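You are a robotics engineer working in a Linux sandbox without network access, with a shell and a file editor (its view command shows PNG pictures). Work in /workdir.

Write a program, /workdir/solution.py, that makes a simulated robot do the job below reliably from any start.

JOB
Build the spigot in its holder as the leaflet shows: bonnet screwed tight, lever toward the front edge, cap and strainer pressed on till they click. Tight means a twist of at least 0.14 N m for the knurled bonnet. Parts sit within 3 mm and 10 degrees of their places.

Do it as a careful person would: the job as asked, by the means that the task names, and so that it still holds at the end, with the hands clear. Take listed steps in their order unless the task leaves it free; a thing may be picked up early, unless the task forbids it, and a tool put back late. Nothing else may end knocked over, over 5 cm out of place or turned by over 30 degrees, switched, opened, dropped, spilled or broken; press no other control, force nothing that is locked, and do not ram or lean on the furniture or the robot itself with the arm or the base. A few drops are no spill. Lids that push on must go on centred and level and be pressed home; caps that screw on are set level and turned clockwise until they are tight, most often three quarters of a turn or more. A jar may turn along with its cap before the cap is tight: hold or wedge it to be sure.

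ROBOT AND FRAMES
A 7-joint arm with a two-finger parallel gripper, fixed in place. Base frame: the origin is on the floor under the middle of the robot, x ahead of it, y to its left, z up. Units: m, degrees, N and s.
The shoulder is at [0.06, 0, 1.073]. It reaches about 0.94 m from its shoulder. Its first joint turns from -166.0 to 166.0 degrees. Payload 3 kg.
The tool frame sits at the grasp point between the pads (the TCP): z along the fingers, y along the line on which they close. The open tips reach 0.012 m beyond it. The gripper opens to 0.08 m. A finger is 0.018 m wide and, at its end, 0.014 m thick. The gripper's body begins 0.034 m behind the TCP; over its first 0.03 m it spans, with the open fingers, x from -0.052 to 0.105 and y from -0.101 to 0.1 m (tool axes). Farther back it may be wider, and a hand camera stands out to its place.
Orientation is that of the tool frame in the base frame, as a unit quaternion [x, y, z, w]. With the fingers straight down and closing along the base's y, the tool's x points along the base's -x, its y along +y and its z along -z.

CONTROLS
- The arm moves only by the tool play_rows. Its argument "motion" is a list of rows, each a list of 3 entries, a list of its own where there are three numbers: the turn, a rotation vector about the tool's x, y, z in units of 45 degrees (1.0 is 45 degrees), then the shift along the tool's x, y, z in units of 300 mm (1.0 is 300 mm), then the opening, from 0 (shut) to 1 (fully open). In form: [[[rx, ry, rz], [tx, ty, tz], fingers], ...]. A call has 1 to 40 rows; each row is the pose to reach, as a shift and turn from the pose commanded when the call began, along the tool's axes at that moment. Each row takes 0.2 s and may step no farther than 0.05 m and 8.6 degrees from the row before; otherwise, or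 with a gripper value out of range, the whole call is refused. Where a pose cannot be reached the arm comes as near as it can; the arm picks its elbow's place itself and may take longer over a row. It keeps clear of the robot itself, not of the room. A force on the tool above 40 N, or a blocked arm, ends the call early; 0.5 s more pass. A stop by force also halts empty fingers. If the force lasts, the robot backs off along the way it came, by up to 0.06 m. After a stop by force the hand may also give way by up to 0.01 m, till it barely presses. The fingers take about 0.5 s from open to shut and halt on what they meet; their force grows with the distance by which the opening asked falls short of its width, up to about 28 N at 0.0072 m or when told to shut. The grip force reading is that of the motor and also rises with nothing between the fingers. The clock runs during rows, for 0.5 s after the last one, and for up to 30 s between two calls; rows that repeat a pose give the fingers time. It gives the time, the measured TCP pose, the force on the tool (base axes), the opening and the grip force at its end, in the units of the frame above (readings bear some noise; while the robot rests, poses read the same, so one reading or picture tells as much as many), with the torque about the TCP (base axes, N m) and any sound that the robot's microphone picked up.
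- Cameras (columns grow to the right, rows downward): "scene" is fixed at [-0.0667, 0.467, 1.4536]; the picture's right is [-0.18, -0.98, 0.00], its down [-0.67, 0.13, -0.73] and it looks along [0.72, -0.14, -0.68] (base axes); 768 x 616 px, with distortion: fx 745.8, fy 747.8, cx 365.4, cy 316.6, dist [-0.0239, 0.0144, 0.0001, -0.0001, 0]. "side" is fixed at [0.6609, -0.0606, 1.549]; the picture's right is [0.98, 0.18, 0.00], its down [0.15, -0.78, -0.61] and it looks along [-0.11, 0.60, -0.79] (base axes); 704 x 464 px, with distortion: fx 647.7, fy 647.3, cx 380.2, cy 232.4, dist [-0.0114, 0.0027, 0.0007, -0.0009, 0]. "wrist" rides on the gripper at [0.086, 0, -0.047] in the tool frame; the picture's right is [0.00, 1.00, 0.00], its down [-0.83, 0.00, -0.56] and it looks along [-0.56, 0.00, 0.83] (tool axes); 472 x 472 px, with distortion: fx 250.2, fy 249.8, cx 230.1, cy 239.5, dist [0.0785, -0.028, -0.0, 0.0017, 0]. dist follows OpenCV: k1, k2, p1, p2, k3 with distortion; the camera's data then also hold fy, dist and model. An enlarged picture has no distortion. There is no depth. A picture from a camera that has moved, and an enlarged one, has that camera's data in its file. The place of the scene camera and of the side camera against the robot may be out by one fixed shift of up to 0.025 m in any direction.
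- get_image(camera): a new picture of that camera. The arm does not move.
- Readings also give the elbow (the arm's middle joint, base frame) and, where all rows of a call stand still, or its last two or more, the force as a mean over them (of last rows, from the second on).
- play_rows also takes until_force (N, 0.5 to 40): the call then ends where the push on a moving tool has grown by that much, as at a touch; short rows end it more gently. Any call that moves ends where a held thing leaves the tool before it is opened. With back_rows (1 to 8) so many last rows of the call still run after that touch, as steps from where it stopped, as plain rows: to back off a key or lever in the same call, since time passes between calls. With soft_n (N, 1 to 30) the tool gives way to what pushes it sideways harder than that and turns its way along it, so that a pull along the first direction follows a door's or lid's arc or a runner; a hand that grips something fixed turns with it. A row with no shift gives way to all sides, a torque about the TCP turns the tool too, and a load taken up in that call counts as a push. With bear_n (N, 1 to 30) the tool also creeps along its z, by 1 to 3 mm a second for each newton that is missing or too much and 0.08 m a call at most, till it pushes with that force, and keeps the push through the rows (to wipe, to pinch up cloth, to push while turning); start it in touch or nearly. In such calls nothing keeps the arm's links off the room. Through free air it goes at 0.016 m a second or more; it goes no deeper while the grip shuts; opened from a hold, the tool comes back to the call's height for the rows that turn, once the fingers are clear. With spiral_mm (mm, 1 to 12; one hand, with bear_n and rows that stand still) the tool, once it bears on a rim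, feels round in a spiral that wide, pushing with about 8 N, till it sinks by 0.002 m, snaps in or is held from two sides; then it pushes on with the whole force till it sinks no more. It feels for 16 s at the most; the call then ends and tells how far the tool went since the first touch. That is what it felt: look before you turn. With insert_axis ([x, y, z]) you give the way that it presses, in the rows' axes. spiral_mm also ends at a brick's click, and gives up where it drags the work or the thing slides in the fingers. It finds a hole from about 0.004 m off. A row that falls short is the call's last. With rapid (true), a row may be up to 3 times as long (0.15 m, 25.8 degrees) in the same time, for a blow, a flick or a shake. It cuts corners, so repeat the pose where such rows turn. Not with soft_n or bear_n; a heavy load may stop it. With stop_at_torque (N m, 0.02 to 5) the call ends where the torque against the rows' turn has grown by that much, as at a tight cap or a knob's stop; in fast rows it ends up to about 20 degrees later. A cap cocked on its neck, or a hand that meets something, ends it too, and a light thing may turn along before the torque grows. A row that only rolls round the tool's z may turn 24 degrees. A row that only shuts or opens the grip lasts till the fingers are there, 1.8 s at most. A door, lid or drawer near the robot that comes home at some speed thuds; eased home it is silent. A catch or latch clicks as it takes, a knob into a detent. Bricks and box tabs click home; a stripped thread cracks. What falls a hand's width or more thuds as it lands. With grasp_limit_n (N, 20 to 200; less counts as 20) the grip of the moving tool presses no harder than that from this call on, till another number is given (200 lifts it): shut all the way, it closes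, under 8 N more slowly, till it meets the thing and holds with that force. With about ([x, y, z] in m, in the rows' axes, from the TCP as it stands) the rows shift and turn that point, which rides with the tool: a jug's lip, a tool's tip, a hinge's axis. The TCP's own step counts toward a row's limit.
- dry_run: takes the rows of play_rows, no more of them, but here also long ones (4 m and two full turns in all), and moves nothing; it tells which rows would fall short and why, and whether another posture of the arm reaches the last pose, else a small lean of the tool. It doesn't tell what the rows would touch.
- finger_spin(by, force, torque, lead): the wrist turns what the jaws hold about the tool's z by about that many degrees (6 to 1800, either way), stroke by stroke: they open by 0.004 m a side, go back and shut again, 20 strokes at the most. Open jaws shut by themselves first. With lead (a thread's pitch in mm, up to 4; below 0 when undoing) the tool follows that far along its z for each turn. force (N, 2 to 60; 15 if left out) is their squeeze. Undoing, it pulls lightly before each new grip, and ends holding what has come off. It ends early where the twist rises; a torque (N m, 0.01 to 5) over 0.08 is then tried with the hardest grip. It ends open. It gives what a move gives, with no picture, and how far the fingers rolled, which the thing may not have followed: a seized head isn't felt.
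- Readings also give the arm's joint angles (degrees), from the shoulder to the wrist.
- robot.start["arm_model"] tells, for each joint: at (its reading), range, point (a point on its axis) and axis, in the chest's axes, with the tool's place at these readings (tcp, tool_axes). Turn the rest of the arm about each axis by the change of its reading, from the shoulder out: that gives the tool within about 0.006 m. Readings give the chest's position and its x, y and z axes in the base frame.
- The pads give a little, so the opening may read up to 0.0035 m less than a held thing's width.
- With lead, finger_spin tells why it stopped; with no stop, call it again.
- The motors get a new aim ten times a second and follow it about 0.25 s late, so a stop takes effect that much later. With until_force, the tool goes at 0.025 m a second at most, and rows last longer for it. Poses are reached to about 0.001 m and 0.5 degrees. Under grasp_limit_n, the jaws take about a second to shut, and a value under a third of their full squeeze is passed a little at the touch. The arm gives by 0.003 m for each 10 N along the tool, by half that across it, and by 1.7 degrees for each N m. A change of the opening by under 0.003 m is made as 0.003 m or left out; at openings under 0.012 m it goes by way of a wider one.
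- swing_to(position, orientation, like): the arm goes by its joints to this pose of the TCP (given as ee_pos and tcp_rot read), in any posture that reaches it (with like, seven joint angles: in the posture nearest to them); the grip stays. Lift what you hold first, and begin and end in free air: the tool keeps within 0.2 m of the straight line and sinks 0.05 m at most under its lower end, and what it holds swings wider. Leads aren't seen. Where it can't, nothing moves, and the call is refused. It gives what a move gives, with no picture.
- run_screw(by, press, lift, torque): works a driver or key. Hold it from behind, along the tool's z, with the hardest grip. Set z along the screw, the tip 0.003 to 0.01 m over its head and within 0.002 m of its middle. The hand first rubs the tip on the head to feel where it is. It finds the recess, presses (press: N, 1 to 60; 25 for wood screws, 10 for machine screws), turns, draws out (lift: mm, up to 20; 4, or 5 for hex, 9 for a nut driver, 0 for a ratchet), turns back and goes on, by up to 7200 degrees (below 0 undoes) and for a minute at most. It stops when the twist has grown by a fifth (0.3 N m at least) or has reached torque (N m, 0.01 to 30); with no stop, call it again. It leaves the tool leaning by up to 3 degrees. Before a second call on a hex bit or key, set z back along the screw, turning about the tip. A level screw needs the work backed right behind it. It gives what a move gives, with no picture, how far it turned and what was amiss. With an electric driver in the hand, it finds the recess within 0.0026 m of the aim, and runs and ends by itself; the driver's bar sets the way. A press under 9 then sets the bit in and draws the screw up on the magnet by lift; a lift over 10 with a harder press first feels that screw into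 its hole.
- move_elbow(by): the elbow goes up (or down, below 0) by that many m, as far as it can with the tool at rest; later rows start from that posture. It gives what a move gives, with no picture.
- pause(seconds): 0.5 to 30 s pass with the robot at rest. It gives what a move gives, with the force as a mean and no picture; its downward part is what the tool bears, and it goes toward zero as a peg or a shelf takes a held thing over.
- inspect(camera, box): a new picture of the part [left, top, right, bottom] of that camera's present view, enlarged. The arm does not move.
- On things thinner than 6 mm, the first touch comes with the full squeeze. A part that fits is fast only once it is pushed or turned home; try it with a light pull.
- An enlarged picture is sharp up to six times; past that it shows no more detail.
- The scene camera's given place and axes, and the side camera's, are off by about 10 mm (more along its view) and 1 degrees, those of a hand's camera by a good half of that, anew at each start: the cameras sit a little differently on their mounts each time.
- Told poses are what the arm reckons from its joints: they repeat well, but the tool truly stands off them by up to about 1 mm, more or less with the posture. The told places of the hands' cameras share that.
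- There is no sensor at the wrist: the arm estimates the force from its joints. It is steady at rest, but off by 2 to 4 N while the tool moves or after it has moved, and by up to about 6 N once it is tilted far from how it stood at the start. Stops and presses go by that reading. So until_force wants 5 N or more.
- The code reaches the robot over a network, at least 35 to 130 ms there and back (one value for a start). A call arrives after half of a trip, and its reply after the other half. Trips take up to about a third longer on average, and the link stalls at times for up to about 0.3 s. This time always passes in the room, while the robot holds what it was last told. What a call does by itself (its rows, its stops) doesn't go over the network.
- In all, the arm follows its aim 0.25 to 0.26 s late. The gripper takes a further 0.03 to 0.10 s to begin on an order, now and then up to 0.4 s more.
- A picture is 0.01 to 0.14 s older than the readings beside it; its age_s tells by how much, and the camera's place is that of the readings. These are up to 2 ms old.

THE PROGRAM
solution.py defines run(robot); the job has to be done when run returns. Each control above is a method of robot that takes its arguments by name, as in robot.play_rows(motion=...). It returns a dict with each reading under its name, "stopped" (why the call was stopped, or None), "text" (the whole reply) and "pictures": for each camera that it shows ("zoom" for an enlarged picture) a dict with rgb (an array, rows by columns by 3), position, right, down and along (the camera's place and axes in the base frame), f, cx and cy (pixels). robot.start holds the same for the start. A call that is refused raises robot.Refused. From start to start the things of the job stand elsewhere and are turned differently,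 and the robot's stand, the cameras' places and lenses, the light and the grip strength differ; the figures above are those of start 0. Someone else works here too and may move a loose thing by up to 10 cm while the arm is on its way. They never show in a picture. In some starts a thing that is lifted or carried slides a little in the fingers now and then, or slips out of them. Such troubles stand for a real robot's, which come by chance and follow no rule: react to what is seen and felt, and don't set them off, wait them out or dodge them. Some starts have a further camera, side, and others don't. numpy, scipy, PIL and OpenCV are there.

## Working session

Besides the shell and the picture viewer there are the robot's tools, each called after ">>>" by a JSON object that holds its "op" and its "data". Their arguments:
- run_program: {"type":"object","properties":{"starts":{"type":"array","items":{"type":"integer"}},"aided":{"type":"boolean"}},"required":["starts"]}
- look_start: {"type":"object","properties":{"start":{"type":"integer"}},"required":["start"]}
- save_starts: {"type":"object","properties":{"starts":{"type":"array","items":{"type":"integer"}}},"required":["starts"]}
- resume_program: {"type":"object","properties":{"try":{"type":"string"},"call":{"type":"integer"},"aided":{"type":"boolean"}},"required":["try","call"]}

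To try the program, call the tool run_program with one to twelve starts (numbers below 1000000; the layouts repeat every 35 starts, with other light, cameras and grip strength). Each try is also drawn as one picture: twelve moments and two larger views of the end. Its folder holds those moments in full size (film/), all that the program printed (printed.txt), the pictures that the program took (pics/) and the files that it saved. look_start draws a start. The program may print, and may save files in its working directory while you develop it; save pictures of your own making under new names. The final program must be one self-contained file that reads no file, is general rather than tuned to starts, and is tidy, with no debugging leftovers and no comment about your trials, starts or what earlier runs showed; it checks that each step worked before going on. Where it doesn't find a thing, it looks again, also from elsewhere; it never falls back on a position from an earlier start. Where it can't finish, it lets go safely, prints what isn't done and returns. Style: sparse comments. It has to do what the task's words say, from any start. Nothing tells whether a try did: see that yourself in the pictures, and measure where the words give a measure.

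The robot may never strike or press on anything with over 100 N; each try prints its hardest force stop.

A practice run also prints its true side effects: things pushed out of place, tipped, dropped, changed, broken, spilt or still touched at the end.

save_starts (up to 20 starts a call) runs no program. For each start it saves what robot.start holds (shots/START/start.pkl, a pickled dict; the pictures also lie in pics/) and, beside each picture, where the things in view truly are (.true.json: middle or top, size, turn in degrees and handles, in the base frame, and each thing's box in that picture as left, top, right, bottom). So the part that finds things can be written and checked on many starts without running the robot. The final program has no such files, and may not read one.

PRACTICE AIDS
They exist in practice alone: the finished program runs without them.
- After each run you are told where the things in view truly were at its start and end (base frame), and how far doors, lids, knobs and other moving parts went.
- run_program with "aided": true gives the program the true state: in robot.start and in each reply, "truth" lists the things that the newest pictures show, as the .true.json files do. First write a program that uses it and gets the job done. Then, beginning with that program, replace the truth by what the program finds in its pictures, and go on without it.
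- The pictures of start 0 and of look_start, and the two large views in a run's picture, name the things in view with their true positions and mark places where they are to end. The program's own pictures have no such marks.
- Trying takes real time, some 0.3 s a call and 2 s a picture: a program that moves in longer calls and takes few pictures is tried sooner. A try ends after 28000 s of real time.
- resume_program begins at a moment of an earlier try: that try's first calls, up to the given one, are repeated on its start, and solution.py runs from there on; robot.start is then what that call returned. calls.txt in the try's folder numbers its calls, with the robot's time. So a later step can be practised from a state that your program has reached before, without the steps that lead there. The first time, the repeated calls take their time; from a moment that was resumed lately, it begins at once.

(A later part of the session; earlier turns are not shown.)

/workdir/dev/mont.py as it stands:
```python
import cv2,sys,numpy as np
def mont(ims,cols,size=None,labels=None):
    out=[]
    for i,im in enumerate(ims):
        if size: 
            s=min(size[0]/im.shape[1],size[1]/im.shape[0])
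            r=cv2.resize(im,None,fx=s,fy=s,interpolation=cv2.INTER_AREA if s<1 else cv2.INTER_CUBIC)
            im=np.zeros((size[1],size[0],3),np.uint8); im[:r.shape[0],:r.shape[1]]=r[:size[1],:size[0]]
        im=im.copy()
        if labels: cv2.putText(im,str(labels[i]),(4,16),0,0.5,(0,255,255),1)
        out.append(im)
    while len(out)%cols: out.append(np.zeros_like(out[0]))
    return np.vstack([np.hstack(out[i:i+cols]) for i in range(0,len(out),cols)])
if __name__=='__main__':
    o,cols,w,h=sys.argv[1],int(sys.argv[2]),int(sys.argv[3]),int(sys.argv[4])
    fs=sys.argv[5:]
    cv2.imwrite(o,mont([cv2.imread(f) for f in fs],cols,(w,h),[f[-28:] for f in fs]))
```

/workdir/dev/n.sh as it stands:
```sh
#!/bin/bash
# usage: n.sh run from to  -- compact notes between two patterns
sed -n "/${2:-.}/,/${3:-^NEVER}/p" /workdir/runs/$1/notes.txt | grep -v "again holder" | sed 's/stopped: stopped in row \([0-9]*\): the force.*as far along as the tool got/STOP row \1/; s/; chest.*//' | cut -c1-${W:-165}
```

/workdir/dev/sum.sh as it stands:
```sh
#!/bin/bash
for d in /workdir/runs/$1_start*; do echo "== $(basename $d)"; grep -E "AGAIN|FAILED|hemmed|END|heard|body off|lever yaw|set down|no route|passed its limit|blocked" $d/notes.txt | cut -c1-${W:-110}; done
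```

```bash
cd /workdir && cat /tmp/a.txt; dev/sum.sh 044; W=190 dev/n.sh 044_start4 "calibration 4" "END"
```

```text
0.0 seal 0.88 [] rank 0 clear 0.0 err [-1. -1.  0.] tilt 1/180 24s
0.1 gasket 0.81 [] rank 0 clear 0.0 err [-0. -1.  0.] tilt 90/90 131s
0.2 strainer 0.74 [] rank 0 clear 0.0 err [-1. -1. -0.] tilt 93/93 160s
0.3 lever 0.61 [] rank 0 clear 0.0 err [-0. -1.  0.] tilt 90/0 133s
0.4 bonnet 0.71 [] rank 0 clear 0.0 err [-1.  0. -0.] tilt 179/180 111s
0.5 core 0.72 [] rank 0 clear 0.0 err [-1.  0. -0.] tilt 90/90 77s
0.6 body 0.73 [] rank 0 clear 0.0 err [-0. -0. -0.] tilt 0/0 109s
1.0 gasket 0.77 [] rank 0 clear 0.0 err [1. 2. 0.] tilt 20/20 50s
1.1 strainer 0.63 [] rank 0 clear 0.0 err [-0.  2. -0.] tilt 60/60 76s
1.2 lever 0.80 [] rank 0 clear 0.0 err [-1.  2. -0.] tilt 1/180 61s
1.3 bonnet 0.81 [] rank 0 clear 0.0 err [-0.  2.  0.] tilt 0/0 80s
1.4 core 0.62 [] rank 0 clear 0.0 err [0. 2. 0.] tilt 90/90 43s
1.5 liner 0.63 [] rank 0 clear 0.0 err [ 0.  2. -0.] tilt 90/90 25s
== 044_start12
c299 lever yaw 85.83 core 83.14 [('core', [0.486, 0.505, 0.811], 86.0, 0), ('seal', [0.486, 0.505, 0.811], 55.
c314 lever yaw -0.09 core -0.28 [('core', [0.486, 0.505, 0.811], 0.0, 0), ('seal', [0.485, 0.505, 0.811], -31.
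c316 AGAIN the cap is not where it was
c358    heard snap in play_rows
c439    heard snap in play_rows
c451 body off [-1.77 0.30 0.36 | 0.3 0.3 -2.0]
c465 body off [-0.78 0.56 0.01 | -0.0 0.0 -0.1]
c466 END cpu 152 real 923
== 044_start13
c282 lever yaw 88.30 core 85.98 [('core', [0.434, 0.605, 0.811], 87.0, 0), ('seal', [0.434, 0.604, 0.811], 60.
c297 lever yaw -1.47 core -2.63 [('core', [0.434, 0.605, 0.811], -2.0, 0), ('seal', [0.433, 0.605, 0.811], -29
c331    heard snap in play_rows
c345 gasket set down at [-100.0 -145.0 15.9 | z -0.014 -1.000 0.001 yaw 89.2] 0
c350 AGAIN the gasket would not go in
c417    heard snap in play_rows
c425 body off [-1.40 0.21 0.19 | 0.5 -0.2 -1.1]
c437 body off [-0.77 0.14 0.01 | 0.0 0.0 0.1]
c438 END cpu 251 real 1102
== 044_start14
c123 FAILED Traceback (most recent call last):
c124 END cpu 156 real 553
== 044_start15
c28 hemmed in strainer
c37 strainer set down at [-160.0 75.0 11.5 | z 0.001 1.000 0.001 yaw 141.7] 0
c268 lever yaw 89.37 core 87.46 [('core', [0.585, 0.455, 0.811], -91.0, 0), ('seal', [0.585, 0.455, 0.811], 18
c283 lever yaw 0.55 core 0.19 [('core', [0.586, 0.455, 0.811], -179.0, 0), ('seal', [0.585, 0.455, 0.811], -70
c319    heard snap in play_rows
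c334 gasket set down at [-80.0 -145.0 15.9 | z 0.938 -0.345 -0.001 yaw 69.9] 0
c337 gasket set down at [-80.0 -145.0 15.9 | z 0.937 -0.349 -0.001 yaw 69.7] 0
c342 AGAIN the gasket would not go in
c351 gasket set down at [-80.0 -145.0 15.9 | z 0.945 -0.327 -0.001 yaw 71.0] 0
c356 AGAIN the gasket would not go in
c365 gasket set down at [-80.0 -145.0 15.9 | z 0.937 -0.350 -0.001 yaw 69.6] 0
c371 AGAIN the gasket would not go in
c437    heard snap in play_rows
c446 body off [-2.00 -0.38 0.01 | 0.0 0.2 0.1]
c458 body off [-0.31 0.47 0.00 | -0.0 0.0 0.0]
c459 END cpu 209 real 1063
== 044_start4
c33 hemmed in seal
c43 seal set down at [-20.0 -145.0 2.3 | z 0.001 -0.000 1.000 yaw -25.4] 6
c47 seal set down at [-20.0 -145.0 2.3 | z 0.001 -0.000 1.000 yaw -25.4] 3
c63 AGAIN the body has left the fingers
c72 FAILED Traceback (most recent call last):
c73 END cpu 136 real 505
== 044_start6
c249 lever yaw 7.25 core 6.95 [('core', [0.524, 0.402, 0.811], -38.0, 0), ('seal', [0.524, 0.402, 0.811], -39.
c263 lever yaw 0.51 core -0.18 [('core', [0.524, 0.402, 0.811], -45.0, 0), ('seal', [0.524, 0.402, 0.811], -46
c297    heard snap in play_rows
c369    heard snap in play_rows
c378 body off [-1.87 0.04 0.12 | 0.0 -0.1 0.7]
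c390 body off [0.38 0.13 -0.00 | 0.0 -0.0 -1.4]
c391 END cpu 127 real 822
== 044_start8
c265 lever yaw -86.01 core -88.11 [('core', [0.534, 0.505, 0.811], -86.0, 0), ('seal', [0.534, 0.505, 0.811], 
c281 lever yaw 0.03 core 1.01 [('core', [0.533, 0.505, 0.811], 0.0, 0), ('seal', [0.533, 0.505, 0.811], -28.0,
c317    heard snap in play_rows
c346    no route [605.5 504.8 798.2 | z -0.559 0.258 -0.788 yaw -164.5] [607.9 502.6 796.8 | z -0.619 0.486 -0
c347    no route [605.5 504.6 797.9 | z -0.559 0.258 -0.788 yaw -164.5] [607.9 502.5 796.8 | z -0.618 0.486 -0
c348    no route [605.5 504.6 797.9 | z -0.559 0.258 -0.788 yaw -164.5] [607.9 502.5 796.8 | z -0.617 0.487 -0
c349    no route [605.4 504.6 797.8 | z -0.559 0.258 -0.788 yaw -164.5] [607.9 502.5 796.8 | z -0.618 0.486 -0
c350 gasket set down at [-160.0 -145.0 15.9 | z 0.016 1.000 0.000 yaw 157.7] 0
c350    no route [605.4 504.6 797.9 | z -0.559 0.258 -0.788 yaw -164.5] [374.9 364.6 782.4 | z 0.001 -0.603 -0
c351 gasket set down at [-160.0 -145.0 15.9 | z 0.016 1.000 0.000 yaw 157.7] 0
c351    no route [605.4 504.6 797.9 | z -0.559 0.258 -0.788 yaw -164.5] [374.8 364.6 782.4 | z 0.001 -0.605 -0
c352 gasket set down at [-160.0 -145.0 15.9 | z 0.016 1.000 0.000 yaw 157.7] 0
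c352    no route [605.4 504.6 797.9 | z -0.559 0.258 -0.788 yaw -164.5] [374.9 364.6 782.4 | z 0.001 -0.603 -0
c353 gasket set down at [-160.0 -145.0 15.9 | z 0.016 1.000 0.000 yaw 157.7] 0
c353    no route [605.4 504.6 797.9 | z -0.559 0.258 -0.788 yaw -164.5] [374.8 364.6 782.4 | z 0.001 -0.605 -0
c354 FAILED Traceback (most recent call last):
c354 gasket set down at [-160.0 -145.0 15.9 | z 0.016 1.000 0.000 yaw 157.7] 0
c354    no route [605.4 504.6 797.9 | z -0.559 0.258 -0.788 yaw -164.5] [374.8 364.6 782.4 | z 0.001 -0.605 -0
c355 gasket set down at [-160.0 -145.0 15.9 | z 0.016 1.000 0.000 yaw 157.7] 0
c355    no route [605.4 504.6 797.9 | z -0.559 0.258 -0.788 yaw -164.5] [374.8 364.6 782.4 | z 0.001 -0.605 -0
c356 gasket set down at [-160.0 -145.0 15.9 | z 0.016 1.000 0.000 yaw 157.7] 0
c356    no route [605.4 504.6 797.9 | z -0.559 0.258 -0.788 yaw -164.5] [374.8 364.6 782.4 | z 0.001 -0.605 -0
c357 gasket set down at [-160.0 -145.0 15.9 | z 0.016 1.000 0.000 yaw 157.7] 0
c357    no route [605.4 504.6 797.9 | z -0.559 0.258 -0.788 yaw -164.5] [374.8 364.6 782.4 | z 0.001 -0.605 -0
c358    no route [605.4 504.6 797.9 | z -0.559 0.258 -0.788 yaw -164.5] [605.4 504.6 958.9 | z -0.559 0.258 -0
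c358 END cpu 148 real 832
== 044_start9
c252 lever yaw 1.61 core 0.09 [('core', [0.484, 0.505, 0.811], -179.0, 0), ('seal', [0.485, 0.505, 0.811], -1.
c287    heard snap in play_rows
c301 gasket set down at [-120.0 -145.0 15.9 | z 0.999 -0.039 -0.002 yaw 88.2] 0
c307 AGAIN the gasket would not go in
c374    heard snap in play_rows
c382 body off [-0.96 -0.37 0.20 | 0.1 -0.1 -1.8]
c394 body off [-0.22 -0.03 0.00 | -0.0 0.0 0.5]
c395 END cpu 133 real 833
c33 calibration 4 2 [0.92 -1.18 2.94 | -0.2 -0.2 0.5] [771.8 85.4 739.8 | z -0.001 0.001 1.000 yaw -45.1] 0.68
c33 hemmed in seal
c33 seal plan lean 39 roll -184 G [-1.1 -1.8 10.0 | z 0.321 0.557 -0.766 yaw 60.0] 25.70
c36    stayed 0.27 [-0.3, -0.4, -0.1] moved 0.84 [-0.7, -1.5, -0.1]
c36 seal lies [940.8 46.2 754.5 | z 0.014 0.014 1.000 yaw -53.8] 0.84 change [-0.67 -1.47 -0.11 | 0.0 0.0 -0.1] #25
c36 seal plan lean 39 roll -184 G [-1.1 -1.8 10.0 | z 0.321 0.557 -0.766 yaw 60.0] 25.70
c39    stayed 0.84 [-0.1, 0.1, 0.1] moved 0.84 [-0.1, 0.1, 0.1]
c39 seal lies [940.9 46.4 754.6 | z 0.011 0.012 1.000 yaw -53.5] 0.84 change [-0.05 0.14 0.11 | 0.2 -0.0 0.3] #26
c43 in hand [-4.4 0.0 8.5 | z 0.628 0.022 -0.778 yaw -179.4] 0.85 change [-0.0, -0.1, -0.2] [0.6, 0.7, 1.1] open 24.80 24.10 #27
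c43 seal set down at [-20.0 -145.0 2.3 | z 0.001 -0.000 1.000 yaw -25.4] 6
c47 in hand [-4.4 0.1 10.1 | z 0.648 0.025 -0.761 yaw -179.3] 0.79 change [0.0, 0.0, 1.6] [0.1, -1.5, 0.1] open 24.10 23.60 #28
c47 seal set down at [-20.0 -145.0 2.3 | z 0.001 -0.000 1.000 yaw -25.4] 3
c49 in hand [-4.4 0.1 10.1 | z 0.649 0.027 -0.760 yaw -179.2] 0.79 change [0.0, 0.0, -0.0] [0.1, -0.0, 0.1] open 24.10 23.90 #29
c52 DONE prepare
c52 body plan lean 0 roll -123 G [-0.0 0.0 35.2 | z 0.000 0.000 -1.000 yaw 180.0] 34.10
c55    stayed 0.84 [0.8, 0.7, 0.3] moved 0.84 [0.8, 0.7, 0.3]
c55 body lies [597.8 110.0 740.0 | z -0.000 0.002 1.000 yaw 134.5] 0.84 change [0.80 0.70 0.34 | 0.1 -0.1 -0.1] #30
c55 body plan lean 0 roll -123 G [-0.0 0.0 35.2 | z 0.000 0.000 -1.000 yaw 180.0] 34.10
c58    stayed 0.79 [0.2, -0.3, -0.0] moved 0.79 [0.2, -0.3, -0.0]
c58 body lies [598.0 110.3 740.0 | z -0.002 0.002 1.000 yaw 134.4] 0.79 change [0.17 -0.34 -0.04 | -0.1 0.0 -0.0] #31
c62 in hand [-0.2 -0.0 35.0 | z 0.005 -0.002 -1.000 yaw -179.9] 0.73 change [-0.1, 0.4, 0.0] [-0.1, -0.1, 0.0] open 33.70 23.80 #32
c62 body deliver lean 0 roll 52 drop 0.0
c63    stopped: stopped in row 7: the held thing left the tool; the commanded pose is now the measured one [0.3, 0.4, -0.1]
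c63 AGAIN the body has left the fingers
c66 spot [-200.0 -100.0 14.0 | z 0.001 -0.000 1.000 yaw 45.1] body 0.77 #34
c72       try [590.9 149.4 756.5 | z -0.828 -0.561 0.004 yaw 124.1] [7.8, 7.2, 6.5] [10.0, 10.0, 10.0] 0.15
c72       try [590.9 149.4 756.5 | z -0.828 -0.561 0.004 yaw 124.1] [7.8, 7.2, 6.5] [10.0, 10.0, 10.0] 0.15
c72       try [590.9 149.4 756.5 | z -0.828 -0.561 0.004 yaw 124.1] [7.8, 7.2, 6.5] [10.0, 10.0, 10.0] 0.15
c72       try [590.9 149.4 756.5 | z -0.828 -0.561 0.004 yaw 124.1] [7.8, 7.2, 6.5] [10.0, 10.0, 10.0] 0.15
c72 examined body [-177.4 -107.6 0.2 | z 0.001 -0.000 1.000 yaw 45.1] [590.9 149.4 756.5 | z -0.828 -0.561 0.004 yaw 124.1] 0.75 #35
c72 FAILED Traceback (most recent call last):
  File "solution.py", line 2040, in run
    job.build()
    ~~~~~~~~~^^
  File "solution.py", line 1960, in build
    self.persist(self.fit, name)
    ~~~~~~~~~~~~^^^^^^^^^^^^^^^^
  File "solution.py", line 1937, in persist
    return step(*arguments)
  File "solution.py", line 1919, in fit
    raise Unfinished(f"the {name} can't be reached")
<run_path>.Unfinished: the body can't be reached

c73 END cpu 136 real 505
```

```bash
cd /workdir && W=190 dev/n.sh 044_start8 "DONE cap" "END"; W=170 dev/n.sh 044_start14
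```

```text
c322 DONE cap
c322 gasket plan lean 19 roll -135 G [-3.1 0.0 1.1 | z 0.940 0.000 -0.342 yaw 180.0] 31.80
c324    stayed 0.78 [0.2, -0.0, 0.3] moved 0.78 [0.2, -0.0, 0.3]
c324 gasket lies [656.2 563.5 760.7 | z -0.999 -0.033 0.001 yaw -174.3] 0.77 change [0.38 -0.02 0.39 | 0.1 0.6 0.0] #148
c324 gasket plan lean 20 roll -135 G [-7.8 0.0 2.8 | z 0.940 0.000 -0.342 yaw 180.0] 31.80
c327    stayed 0.74 [0.3, -0.0, 0.1] moved 0.74 [0.3, -0.0, 0.1]
c327 gasket lies [656.0 563.5 760.4 | z -0.999 -0.034 0.001 yaw -172.9] 0.73 change [0.36 -0.02 0.17 | -0.1 -0.0 0.0] #149
c331 in hand [0.5 0.1 8.3 | z -0.938 -0.003 -0.345 yaw -180.0] 0.80 change [-0.0, 0.1, -0.0] [0.0, -0.3, 0.0] open 30.40 3.50 #150
c331 gasket deliver lean 28 roll 32 drop 20.0
c334 in hand [0.5 0.0 8.3 | z -0.939 -0.004 -0.345 yaw -179.9] 0.79 change [-0.0, -0.1, 0.0] [0.0, 0.1, 0.1] open 30.40 3.70 #151
c336    again body [-0.04 0.11 -0.00 | -0.0 0.0 0.2] 0.63 #153
c338 in hand [0.5 0.0 8.3 | z -0.938 -0.001 -0.346 yaw -180.0] 0.79 change [-0.0, 0.0, -0.0] [0.0, -0.1, -0.1] open 30.40 2.90 #154
c339    shank [-0.1, -0.1, -0.1] 0.83 #155
c343    STOP row 7 [-2.6, -2.4, -0.5]
c344 in hand [-1.4 0.0 7.8 | z -0.795 -0.024 -0.606 yaw -180.0] 0.79 change [-1.9, 0.0, -0.5] [-0.6, -17.1, 1.2] open 31.40 8.70 #156
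c344 gasket inserted [0.3 -0.3 29.1 | z -0.296 -0.022 0.955 yaw -0.1] [-2.6, -2.4, -0.5] False
c346 in hand [-1.4 -0.0 7.9 | z -0.796 -0.021 -0.605 yaw 179.9] 0.69 change [-0.0, -0.0, 0.1] [0.1, 0.0, -0.2] open 31.40 8.00 #157
c346 gasket deliver lean 52 roll 16 drop 20.0
c346    no route [605.5 504.8 798.2 | z -0.559 0.258 -0.788 yaw -164.5] [607.9 502.6 796.8 | z -0.619 0.486 -0.618 yaw -151.6]
c347 in hand [-1.4 0.0 7.9 | z -0.796 -0.021 -0.605 yaw 179.9] 0.67 change [-0.0, 0.0, 0.0] [-0.0, 0.0, 0.0] open 31.40 8.00 #158
c347 gasket deliver lean 52 roll 16 drop 20.0
c347    no route [605.5 504.6 797.9 | z -0.559 0.258 -0.788 yaw -164.5] [607.9 502.5 796.8 | z -0.618 0.486 -0.618 yaw -151.6]
c348 in hand [-1.4 0.0 7.9 | z -0.797 -0.021 -0.603 yaw 179.9] 0.68 change [0.0, 0.0, 0.0] [0.0, 0.1, -0.0] open 31.40 8.00 #159
c348 gasket deliver lean 52 roll 16 drop 20.0
c348    no route [605.5 504.6 797.9 | z -0.559 0.258 -0.788 yaw -164.5] [607.9 502.5 796.8 | z -0.617 0.487 -0.619 yaw -151.7]
c349 in hand [-1.4 0.0 7.9 | z -0.796 -0.021 -0.605 yaw 179.9] 0.68 change [-0.0, -0.0, -0.0] [0.0, -0.1, -0.0] open 31.40 8.00 #160
c349 gasket deliver lean 52 roll 16 drop 20.0
c349    no route [605.4 504.6 797.8 | z -0.559 0.258 -0.788 yaw -164.5] [607.9 502.5 796.8 | z -0.618 0.486 -0.618 yaw -151.6]
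c350 in hand [-1.4 0.0 7.9 | z -0.797 -0.021 -0.603 yaw 179.9] 0.68 change [0.0, 0.0, 0.0] [0.0, 0.1, -0.0] open 31.40 8.00 #161
c350 gasket set down at [-160.0 -145.0 15.9 | z 0.016 1.000 0.000 yaw 157.7] 0
c350    no route [605.4 504.6 797.9 | z -0.559 0.258 -0.788 yaw -164.5] [374.9 364.6 782.4 | z 0.001 -0.603 -0.797 yaw -90.0]
c351 in hand [-1.4 0.0 7.9 | z -0.796 -0.021 -0.605 yaw 179.9] 0.68 change [-0.0, -0.0, -0.0] [-0.0, -0.1, 0.0] open 31.40 8.00 #162
c351 gasket set down at [-160.0 -145.0 15.9 | z 0.016 1.000 0.000 yaw 157.7] 0
c351    no route [605.4 504.6 797.9 | z -0.559 0.258 -0.788 yaw -164.5] [374.8 364.6 782.4 | z 0.001 -0.605 -0.796 yaw -90.0]
c352 in hand [-1.4 0.0 7.9 | z -0.797 -0.021 -0.603 yaw 179.9] 0.67 change [0.0, 0.0, 0.0] [0.0, 0.1, -0.0] open 31.40 8.00 #163
c352 gasket set down at [-160.0 -145.0 15.9 | z 0.016 1.000 0.000 yaw 157.7] 0
c352    no route [605.4 504.6 797.9 | z -0.559 0.258 -0.788 yaw -164.5] [374.9 364.6 782.4 | z 0.001 -0.603 -0.797 yaw -90.0]
c353 in hand [-1.4 -0.0 7.9 | z -0.796 -0.021 -0.605 yaw 179.9] 0.69 change [-0.0, -0.1, -0.0] [0.0, -0.1, -0.0] open 31.40 8.00 #164
c353 gasket set down at [-160.0 -145.0 15.9 | z 0.016 1.000 0.000 yaw 157.7] 0
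c353    no route [605.4 504.6 797.9 | z -0.559 0.258 -0.788 yaw -164.5] [374.8 364.6 782.4 | z 0.001 -0.605 -0.796 yaw -90.0]
c354 in hand [-1.4 0.0 7.9 | z -0.796 -0.021 -0.605 yaw 179.9] 0.67 change [-0.0, 0.0, -0.0] [-0.0, -0.0, 0.0] open 31.40 8.00 #165
c354 FAILED Traceback (most recent call last):
  File "solution.py", line 2040, in run
    job.build()
    ~~~~~~~~~^^
  File "solution.py", line 1960, in build
    self.persist(self.fit, name)
    ~~~~~~~~~~~~^^^^^^^^^^^^^^^^
  File "solution.py", line 1937, in persist
    return step(*arguments)
  File "solution.py", line 1922, in fit
    self.insert()
    ~~~~~~~~~~~^^
  File "solution.py", line 1758, in insert
    self.set_down()
    ~~~~~~~~~~~~~^^
  File "solution.py", line 1671, in set_down
    raise Unfinished(f"there is no room to set the {name} down")
<run_path>.Unfinished: there is no room to set the gasket down

c354 gasket set down at [-160.0 -145.0 15.9 | z 0.016 1.000 0.000 yaw 157.7] 0
c354    no route [605.4 504.6 797.9 | z -0.559 0.258 -0.788 yaw -164.5] [374.8 364.6 782.4 | z 0.001 -0.605 -0.796 yaw -90.0]
c355 in hand [-1.4 0.0 7.9 | z -0.796 -0.021 -0.605 yaw 179.9] 0.68 change [-0.0, -0.0, 0.0] [0.0, 0.0, -0.0] open 31.40 8.00 #166
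c355 gasket set down at [-160.0 -145.0 15.9 | z 0.016 1.000 0.000 yaw 157.7] 0
c355    no route [605.4 504.6 797.9 | z -0.559 0.258 -0.788 yaw -164.5] [374.8 364.6 782.4 | z 0.001 -0.605 -0.796 yaw -90.0]
c356 in hand [-1.4 0.0 7.9 | z -0.796 -0.021 -0.605 yaw 179.9] 0.69 change [-0.0, 0.0, 0.0] [-0.0, 0.0, 0.0] open 31.40 8.00 #167
c356 gasket set down at [-160.0 -145.0 15.9 | z 0.016 1.000 0.000 yaw 157.7] 0
c356    no route [605.4 504.6 797.9 | z -0.559 0.258 -0.788 yaw -164.5] [374.8 364.6 782.4 | z 0.001 -0.605 -0.796 yaw -90.0]
c357 in hand [-1.4 0.0 7.9 | z -0.796 -0.021 -0.605 yaw 179.9] 0.67 change [-0.0, 0.0, -0.0] [0.0, 0.0, -0.0] open 31.40 8.00 #168
c357 gasket set down at [-160.0 -145.0 15.9 | z 0.016 1.000 0.000 yaw 157.7] 0
c357    no route [605.4 504.6 797.9 | z -0.559 0.258 -0.788 yaw -164.5] [374.8 364.6 782.4 | z 0.001 -0.605 -0.796 yaw -90.0]
c358 in hand [-1.4 0.0 7.9 | z -0.796 -0.021 -0.605 yaw 179.9] 0.67 change [-0.0, -0.0, -0.0] [-0.0, -0.0, 0.0] open 31.40 8.00 #169
c358    no route [605.4 504.6 797.9 | z -0.559 0.258 -0.788 yaw -164.5] [605.4 504.6 958.9 | z -0.559 0.258 -0.788 yaw -164.5]
c358 END cpu 148 real 832
c5 holder [231.68 702.29 742.29 | 0.3 0.2 -0.3] 0.82
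c7 calibration 1 2 [-2.67 -2.12 4.03 | 0.4 -0.1 0.1] [237.20 703.64 739.68 | 0.0 -0.0 -0.6] 0.13
c7 bench [-2.4, -1.4, 46.2]
c12 rest [-54.94 1010.30 739.69 | 0.0 0.0 5.0] 0.49
c13 spot [-75.00 -70.00 14.00 | -0.0 0.0 0.6] liner 0.75 #6
c14 spot [-165.00 -140.00 14.00 | -0.0 0.0 0.6] core 0.69 #7
c15 spot [-168.42 -143.98 34.14 | -0.0 0.0 0.6] core 0.68 #8
c16 spot [-210.00 -50.00 14.00 | -0.0 0.0 0.6] body 0.78 #9
c17 spot [-140.00 15.00 14.00 | -0.0 0.0 0.6] bonnet 0.71 #10
c18 spot [-138.25 23.25 15.08 | -0.0 0.0 0.6] bonnet 0.71 #11
c19 spot [110.00 95.00 14.00 | -0.0 0.0 0.6] seal 0.52 #12
c20 spot [136.76 115.83 2.39 | -0.0 0.0 0.6] seal 0.52 #13
c21 spot [-140.00 -60.00 14.00 | -0.0 0.0 0.6] None 0 #14
c22 spot [-380.00 -140.00 14.00 | -0.0 0.0 0.6] None 0 #15
c23 spot [-280.00 -115.00 14.00 | -0.0 0.0 0.6] strainer 0.39 #16
c24 spot [-304.35 -78.55 11.54 | -0.0 0.0 0.6] strainer 0.45 #17
c25 spot [90.00 70.00 14.00 | -0.0 0.0 0.6] strainer 0.43 #18
c26 spot [54.02 32.54 11.46 | -0.0 0.0 0.6] strainer 0.42 #19
c31 rest [-52.98 987.38 739.68 | 0.0 0.0 5.0] 0.48
c32 spot [95.00 110.00 14.00 | -0.0 0.0 0.6] None 0 #22
c33 spot [-375.00 -140.00 14.00 | -0.0 0.0 0.6] None 0 #23
c34 spot [-280.00 -115.00 14.00 | -0.0 0.0 0.6] None 0 #24
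c35 spot [100.00 80.00 14.00 | -0.0 0.0 0.6] None 0 #25
c36 spot [-310.00 -110.00 14.00 | -0.0 0.0 0.6] strainer 0.46 #26
c37 spot [-324.08 -94.88 11.55 | -0.0 0.0 0.6] strainer 0.44 #27
c38 spot [-295.00 -85.00 14.00 | -0.0 0.0 0.6] None 0 #28
c39 spot [-135.00 -60.00 14.00 | -0.0 0.0 0.6] None 0 #29
c40 spot [95.00 50.00 14.00 | -0.0 0.0 0.6] None 0 #30
c41 spot [135.00 60.00 14.00 | -0.0 0.0 0.6] None 0 #31
c42 spot [120.00 35.00 14.00 | -0.0 0.0 0.6] None 0 #32
c47 rest [-53.15 990.38 739.68 | 0.0 0.0 5.1] 0.47
c48 spot [-135.00 -60.00 14.00 | -0.0 0.0 0.6] None 0 #35
c49 spot [95.00 110.00 14.00 | -0.0 0.0 0.6] None 0 #36
c50 spot [-380.00 -140.00 14.00 | -0.0 0.0 0.6] None 0 #37
c51 spot [-290.00 -105.00 14.00 | -0.0 0.0 0.6] strainer 0.45 #38
c52 spot [-324.06 -94.96 11.56 | -0.0 0.0 0.6] strainer 0.43 #39
c53 spot [100.00 80.00 14.00 | -0.0 0.0 0.6] None 0 #40
c54 spot [-310.00 -85.00 14.00 | -0.0 0.0 0.6] strainer 0.46 #41
c55 spot [-311.06 -63.70 11.54 | -0.0 0.0 0.6] strainer 0.45 #42
c56 spot [-270.00 -95.00 14.00 | -0.0 0.0 0.6] None 0 #43
c57 spot [-320.00 -110.00 14.00 | -0.0 0.0 0.6] None 0 #44
c58 spot [95.00 50.00 14.00 | -0.0 0.0 0.6] None 0 #45
c59 spot [135.00 60.00 14.00 | -0.0 0.0 0.6] None 0 #46
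c60 spot [120.00 35.00 14.00 | -0.0 0.0 0.6] None 0 #47
c65 rest [-53.10 988.77 739.68 | 0.0 0.0 5.1] 0.49
c66 spot [-290.00 -115.00 14.00 | -0.0 0.0 0.6] None 0 #50
c67 spot [-375.00 -140.00 14.00 | -0.0 0.0 0.6] None 0 #51
c68 spot [95.00 110.00 14.00 | -0.0 0.0 0.6] None 0 #52
c69 spot [-270.00 -95.00 14.00 | -0.0 0.0 0.6] lever 0.38 #53
c70 spot [-298.99 -64.60 9.96 | -0.0 0.0 0.6] None 0 #54
c71 spot [-320.00 -110.00 14.00 | -0.0 0.0 0.6] lever 0.52 #55
c72 spot [-344.54 -86.53 9.96 | -0.0 0.0 0.6] lever 0.50 #56
c73 spot [-295.00 -85.00 14.00 | -0.0 0.0 0.6] None 0 #57
c74 spot [100.00 80.00 14.00 | -0.0 0.0 0.6] None 0 #58
c75 spot [-150.00 -65.00 14.00 | -0.0 0.0 0.6] None 0 #59
c76 spot [95.00 50.00 14.00 | -0.0 0.0 0.6] None 0 #60
c77 spot [135.00 60.00 14.00 | -0.0 0.0 0.6] gasket 0.61 #61
c78 spot [140.83 52.44 15.95 | -0.0 0.0 0.6] gasket 0.62 #62
c79 spot [-360.00 150.00 14.00 | -0.0 0.0 0.6] None 0 #63
c80 spot [-280.00 -30.00 14.00 | -0.0 0.0 0.6] None 0 #64
c85 spot [-295.00 -115.00 14.00 | -0.0 0.0 0.6] None 0 #66
c86 spot [-270.00 -100.00 14.00 | -0.0 0.0 0.6] None 0 #67
c87 spot [100.00 90.00 14.00 | -0.0 0.0 0.6] None 0 #68
c88 spot [-380.00 -140.00 14.00 | -0.0 0.0 0.6] None 0 #69
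c89 spot [-295.00 -85.00 14.00 | -0.0 0.0 0.6] None 0 #70
c90 spot [85.00 65.00 14.00 | -0.0 0.0 0.6] None 0 #71
c91 spot [105.00 120.00 14.00 | -0.0 0.0 0.6] None 0 #72
c92 spot [-155.00 -70.00 14.00 | -0.0 0.0 0.6] None 0 #73
c93 spot [115.00 65.00 14.00 | -0.0 0.0 0.6] None 0 #74
c94 spot [95.00 35.00 14.00 | -0.0 0.0 0.6] None 0 #75
c95 spot [-360.00 150.00 14.00 | -0.0 0.0 0.6] None 0 #76
c96 spot [-270.00 -10.00 14.00 | -0.0 0.0 0.6] None 0 #77
c97 spot [-295.00 -40.00 14.00 | -0.0 0.0 0.6] None 0 #78
c102 spot [-295.00 -115.00 14.00 | -0.0 0.0 0.6] None 0 #80
c103 spot [-270.00 -100.00 14.00 | -0.0 0.0 0.6] None 0 #81
c104 spot [100.00 90.00 14.00 | -0.0 0.0 0.6] None 0 #82
c105 spot [-375.00 -140.00 14.00 | -0.0 0.0 0.6] None 0 #83
c106 spot [-295.00 -85.00 14.00 | -0.0 0.0 0.6] None 0 #84
c107 spot [85.00 65.00 14.00 | -0.0 0.0 0.6] None 0 #85
c108 spot [105.00 120.00 14.00 | -0.0 0.0 0.6] None 0 #86
c109 spot [-140.00 -60.00 14.00 | -0.0 0.0 0.6] None 0 #87
c110 spot [115.00 65.00 14.00 | -0.0 0.0 0.6] None 0 #88
c111 spot [95.00 35.00 14.00 | -0.0 0.0 0.6] None 0 #89
c112 spot [-360.00 150.00 14.00 | -0.0 0.0 0.6] None 0 #90
c113 spot [-280.00 -30.00 14.00 | -0.0 0.0 0.6] None 0 #91
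c114 spot [-380.00 -110.00 14.00 | -0.0 0.0 0.6] None 0 #92
c115 spot [-325.00 140.00 14.00 | -0.0 0.0 0.6] None 0 #93
c116 spot [-165.00 -75.00 14.00 | -0.0 0.0 0.6] None 0 #94
c117 spot [-270.00 90.00 14.00 | -0.0 0.0 0.6] None 0 #95
c117 survey failed ['cap']
c123 FAILED Traceback (most recent call last):
  File "solution.py", line 2039, in run
    job.prepare()
    ~~~~~~~~~~~^^
  File "solution.py", line 1951, in prepare
    self.circle_holder()
    ~~~~~~~~~~~~~~~~~~^^
  File "solution.py", line 1402, in circle_holder
    raise Unfinished("the wrist camera could not be matched to the holder")
<run_path>.Unfinished: the wrist camera could not be matched to the holder

c124 END cpu 156 real 553
```

```bash
cd /workdir && cat dev/sv.py && python3 dev/sv.py 4 400 044_start14 0 1 4 5 12 17 20 21 33 48 65 79
```

```text
# usage: sv.py cols size run sel [run sel ...]
import sys,pickle,cv2,numpy as np,glob
sys.path.insert(0,'/workdir/dev')
from mont import mont
ims=[];lab=[]; cols,sz=int(sys.argv[1]),int(sys.argv[2]); args=sys.argv[3:]
for run,sel in zip(args[::2],args[1::2]):
    L=pickle.load(open(f'/workdir/runs/{run}/log.pkl','rb'))['views']; idx=[]
    for t in sel.split(','):
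        if ':' in t: a,b=t.split(':'); idx+=list(range(len(L)))[slice(int(a) if a else None,int(b) if b else None)]
        elif t: idx.append(int(t)%len(L))
    for i in idx:
        im=cv2.imdecode(L[i]['png'],1)[:,:,::-1].copy()
        for at,ok in L[i].get('marks',[]):
            for a,o in zip(at,ok): cv2.circle(im,tuple(int(round(x*8)) for x in a),10,(0,255,0) if o else (255,0,255),-1,cv2.LINE_AA,3)
        ims.append(im); lab.append(f'{run.split("start")[-1]} #{i}')
cv2.imwrite('/workdir/v/m1.png',mont(ims,cols,(sz,sz),lab))Traceback (most recent call last):
  File "/workdir/dev/sv.py", line 7, in <module>
    L=pickle.load(open(f'/workdir/runs/{run}/log.pkl','rb'))['views']; idx=[]
                  ~~~~^^^^^^^^^^^^^^^^^^^^^^^^^^^^^^^^^^^^^
FileNotFoundError: [Errno 2] No such file or directory: '/workdir/runs/1/log.pkl'
```

View /workdir/v/m1.png

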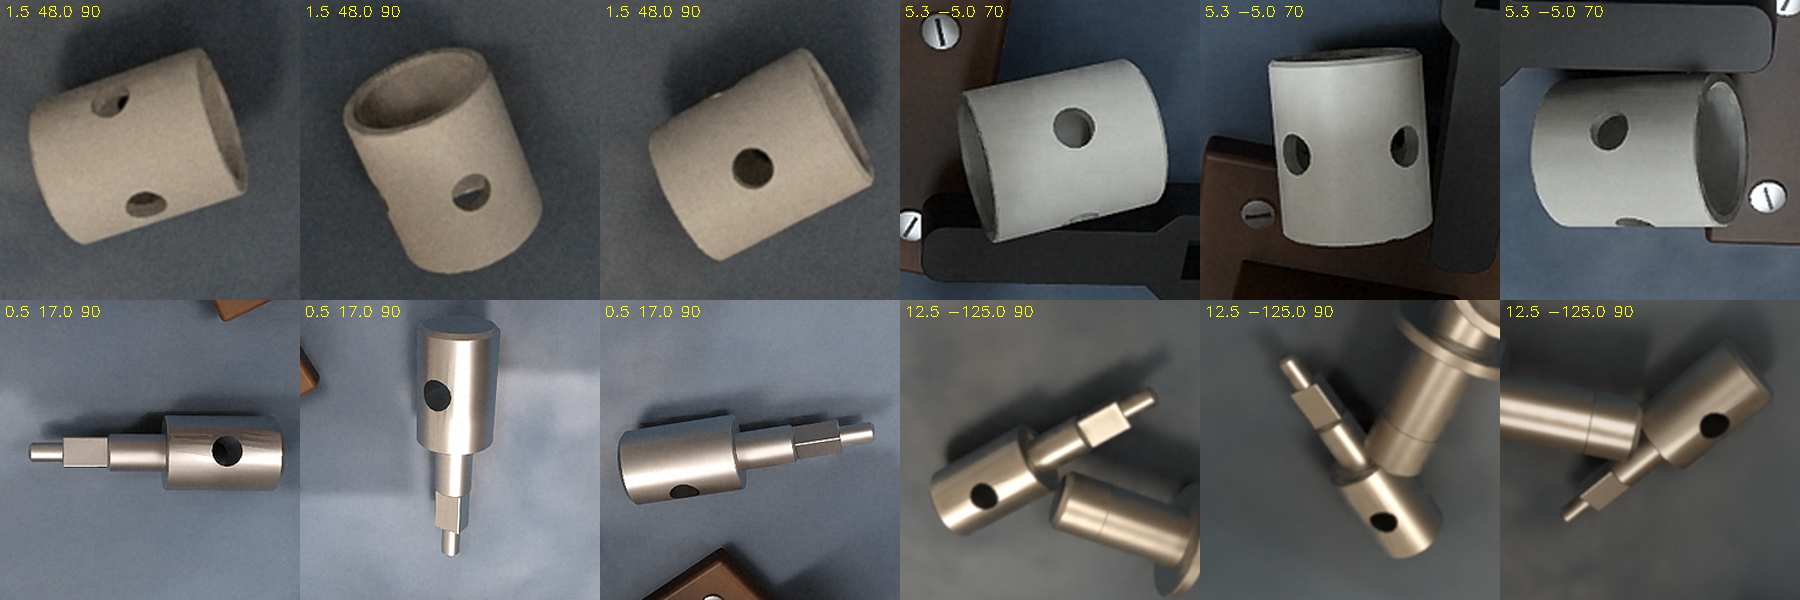

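```bash
cd /workdir && python3 dev/sv.py 4 450 044_start14 0,1,4,5,12,17,20,21,33,48,65,79
```

```text
(no output)
```

View /workdir/v/m1.png

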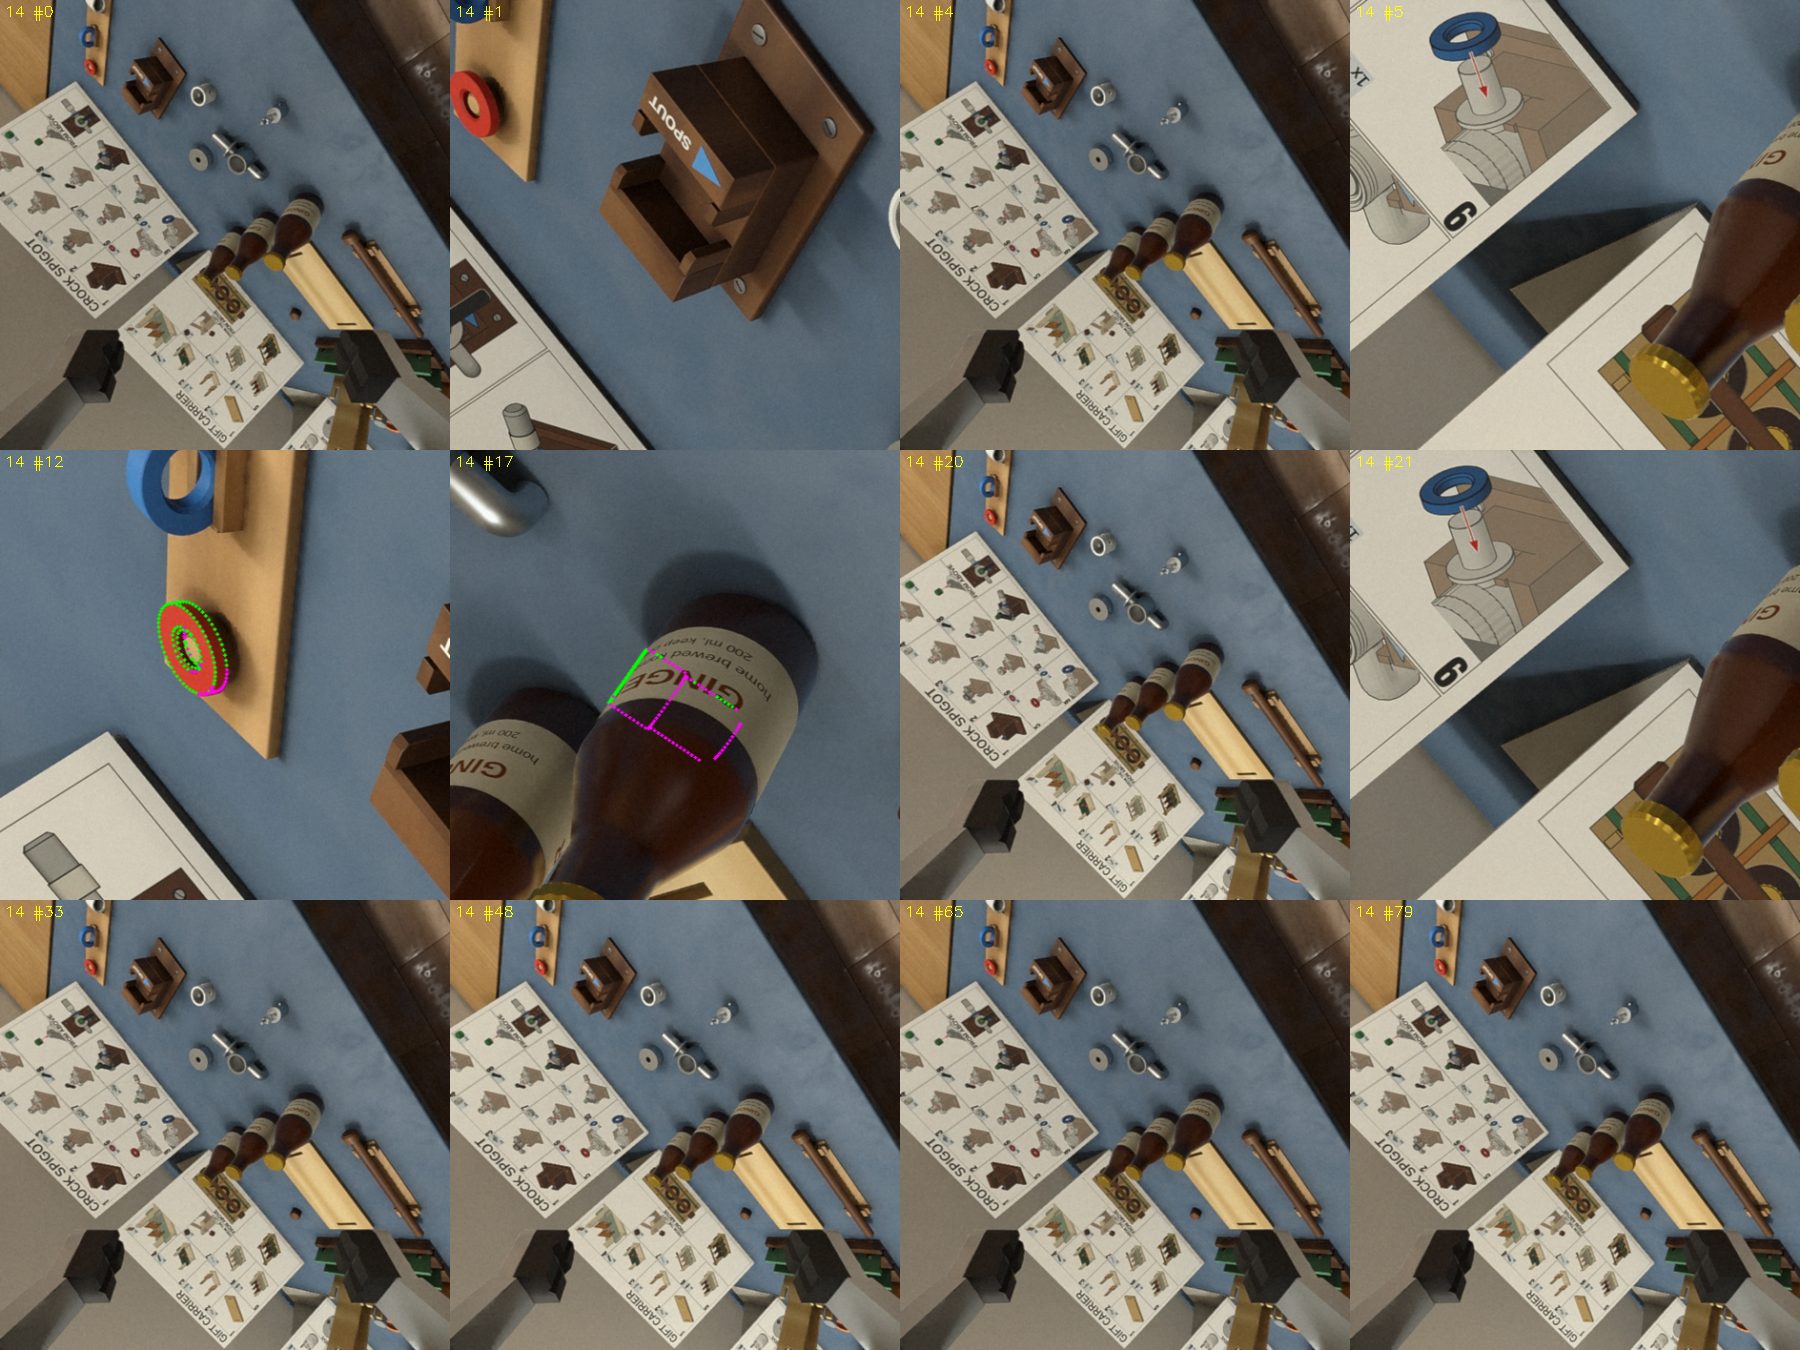

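```bash
cd /workdir && python3 - <<'EOF'
import pickle,numpy as np
np.set_printoptions(suppress=True,linewidth=200)
L=pickle.load(open('runs/044_start14/log.pkl','rb'))
print(L['start']['arm_model']['range'], L['start']['joint angles'], L['start']['ee_pos'], L['start']['tcp_rot'])
last=None
for i,d in enumerate(L['views']):
    if last is None or abs(np.array(d['joints'])-last).max()>0.5: print(i,d['call'],d['joints'],d['tool'][:3,3].round(0),d['tool'][:3,2].round(2))
    last=np.array(d['joints'])
EOF
head -20 runs/044_start14/calls.txt | cut -c1-300
```

```text
[[-164.0, 164.0], [-99.0, 99.0], [-164.0, 164.0], [6.0, 174.0], [-164.0, 164.0], [-33.0, 179.0], [-209.0, 119.0]] [62.5, -39.0, 51.2, 137.3, 31.0, 72.4, 96.1] [-0.1632, 0.3569, 1.0949] [0.0, 1.0, 0.0, 0.0]
0 4 [19.1, -87.8, 71.6, 143.4, 75.5, 66.2, -80.8] [  -3.  475. 1068.] [ 0.29  0.46 -0.84]
1 1.2 s play_rows
2 7.2 s play_rows
3 8.5 s play_rows
4 8.6 s inspect
5 8.7 s inspect
6 9.1 s inspect
7 9.2 s inspect
8 10.4 s play_rows
9 11.3 s play_rows
10 12.1 s play_rows
11 12.2 s inspect
12 18.5 s inspect
13 18.8 s inspect
14 23.0 s inspect
15 26.8 s inspect
16 29.3 s inspect
17 33.6 s inspect
18 35.6 s inspect
19 36.9 s inspect
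20 38.7 s inspect
```

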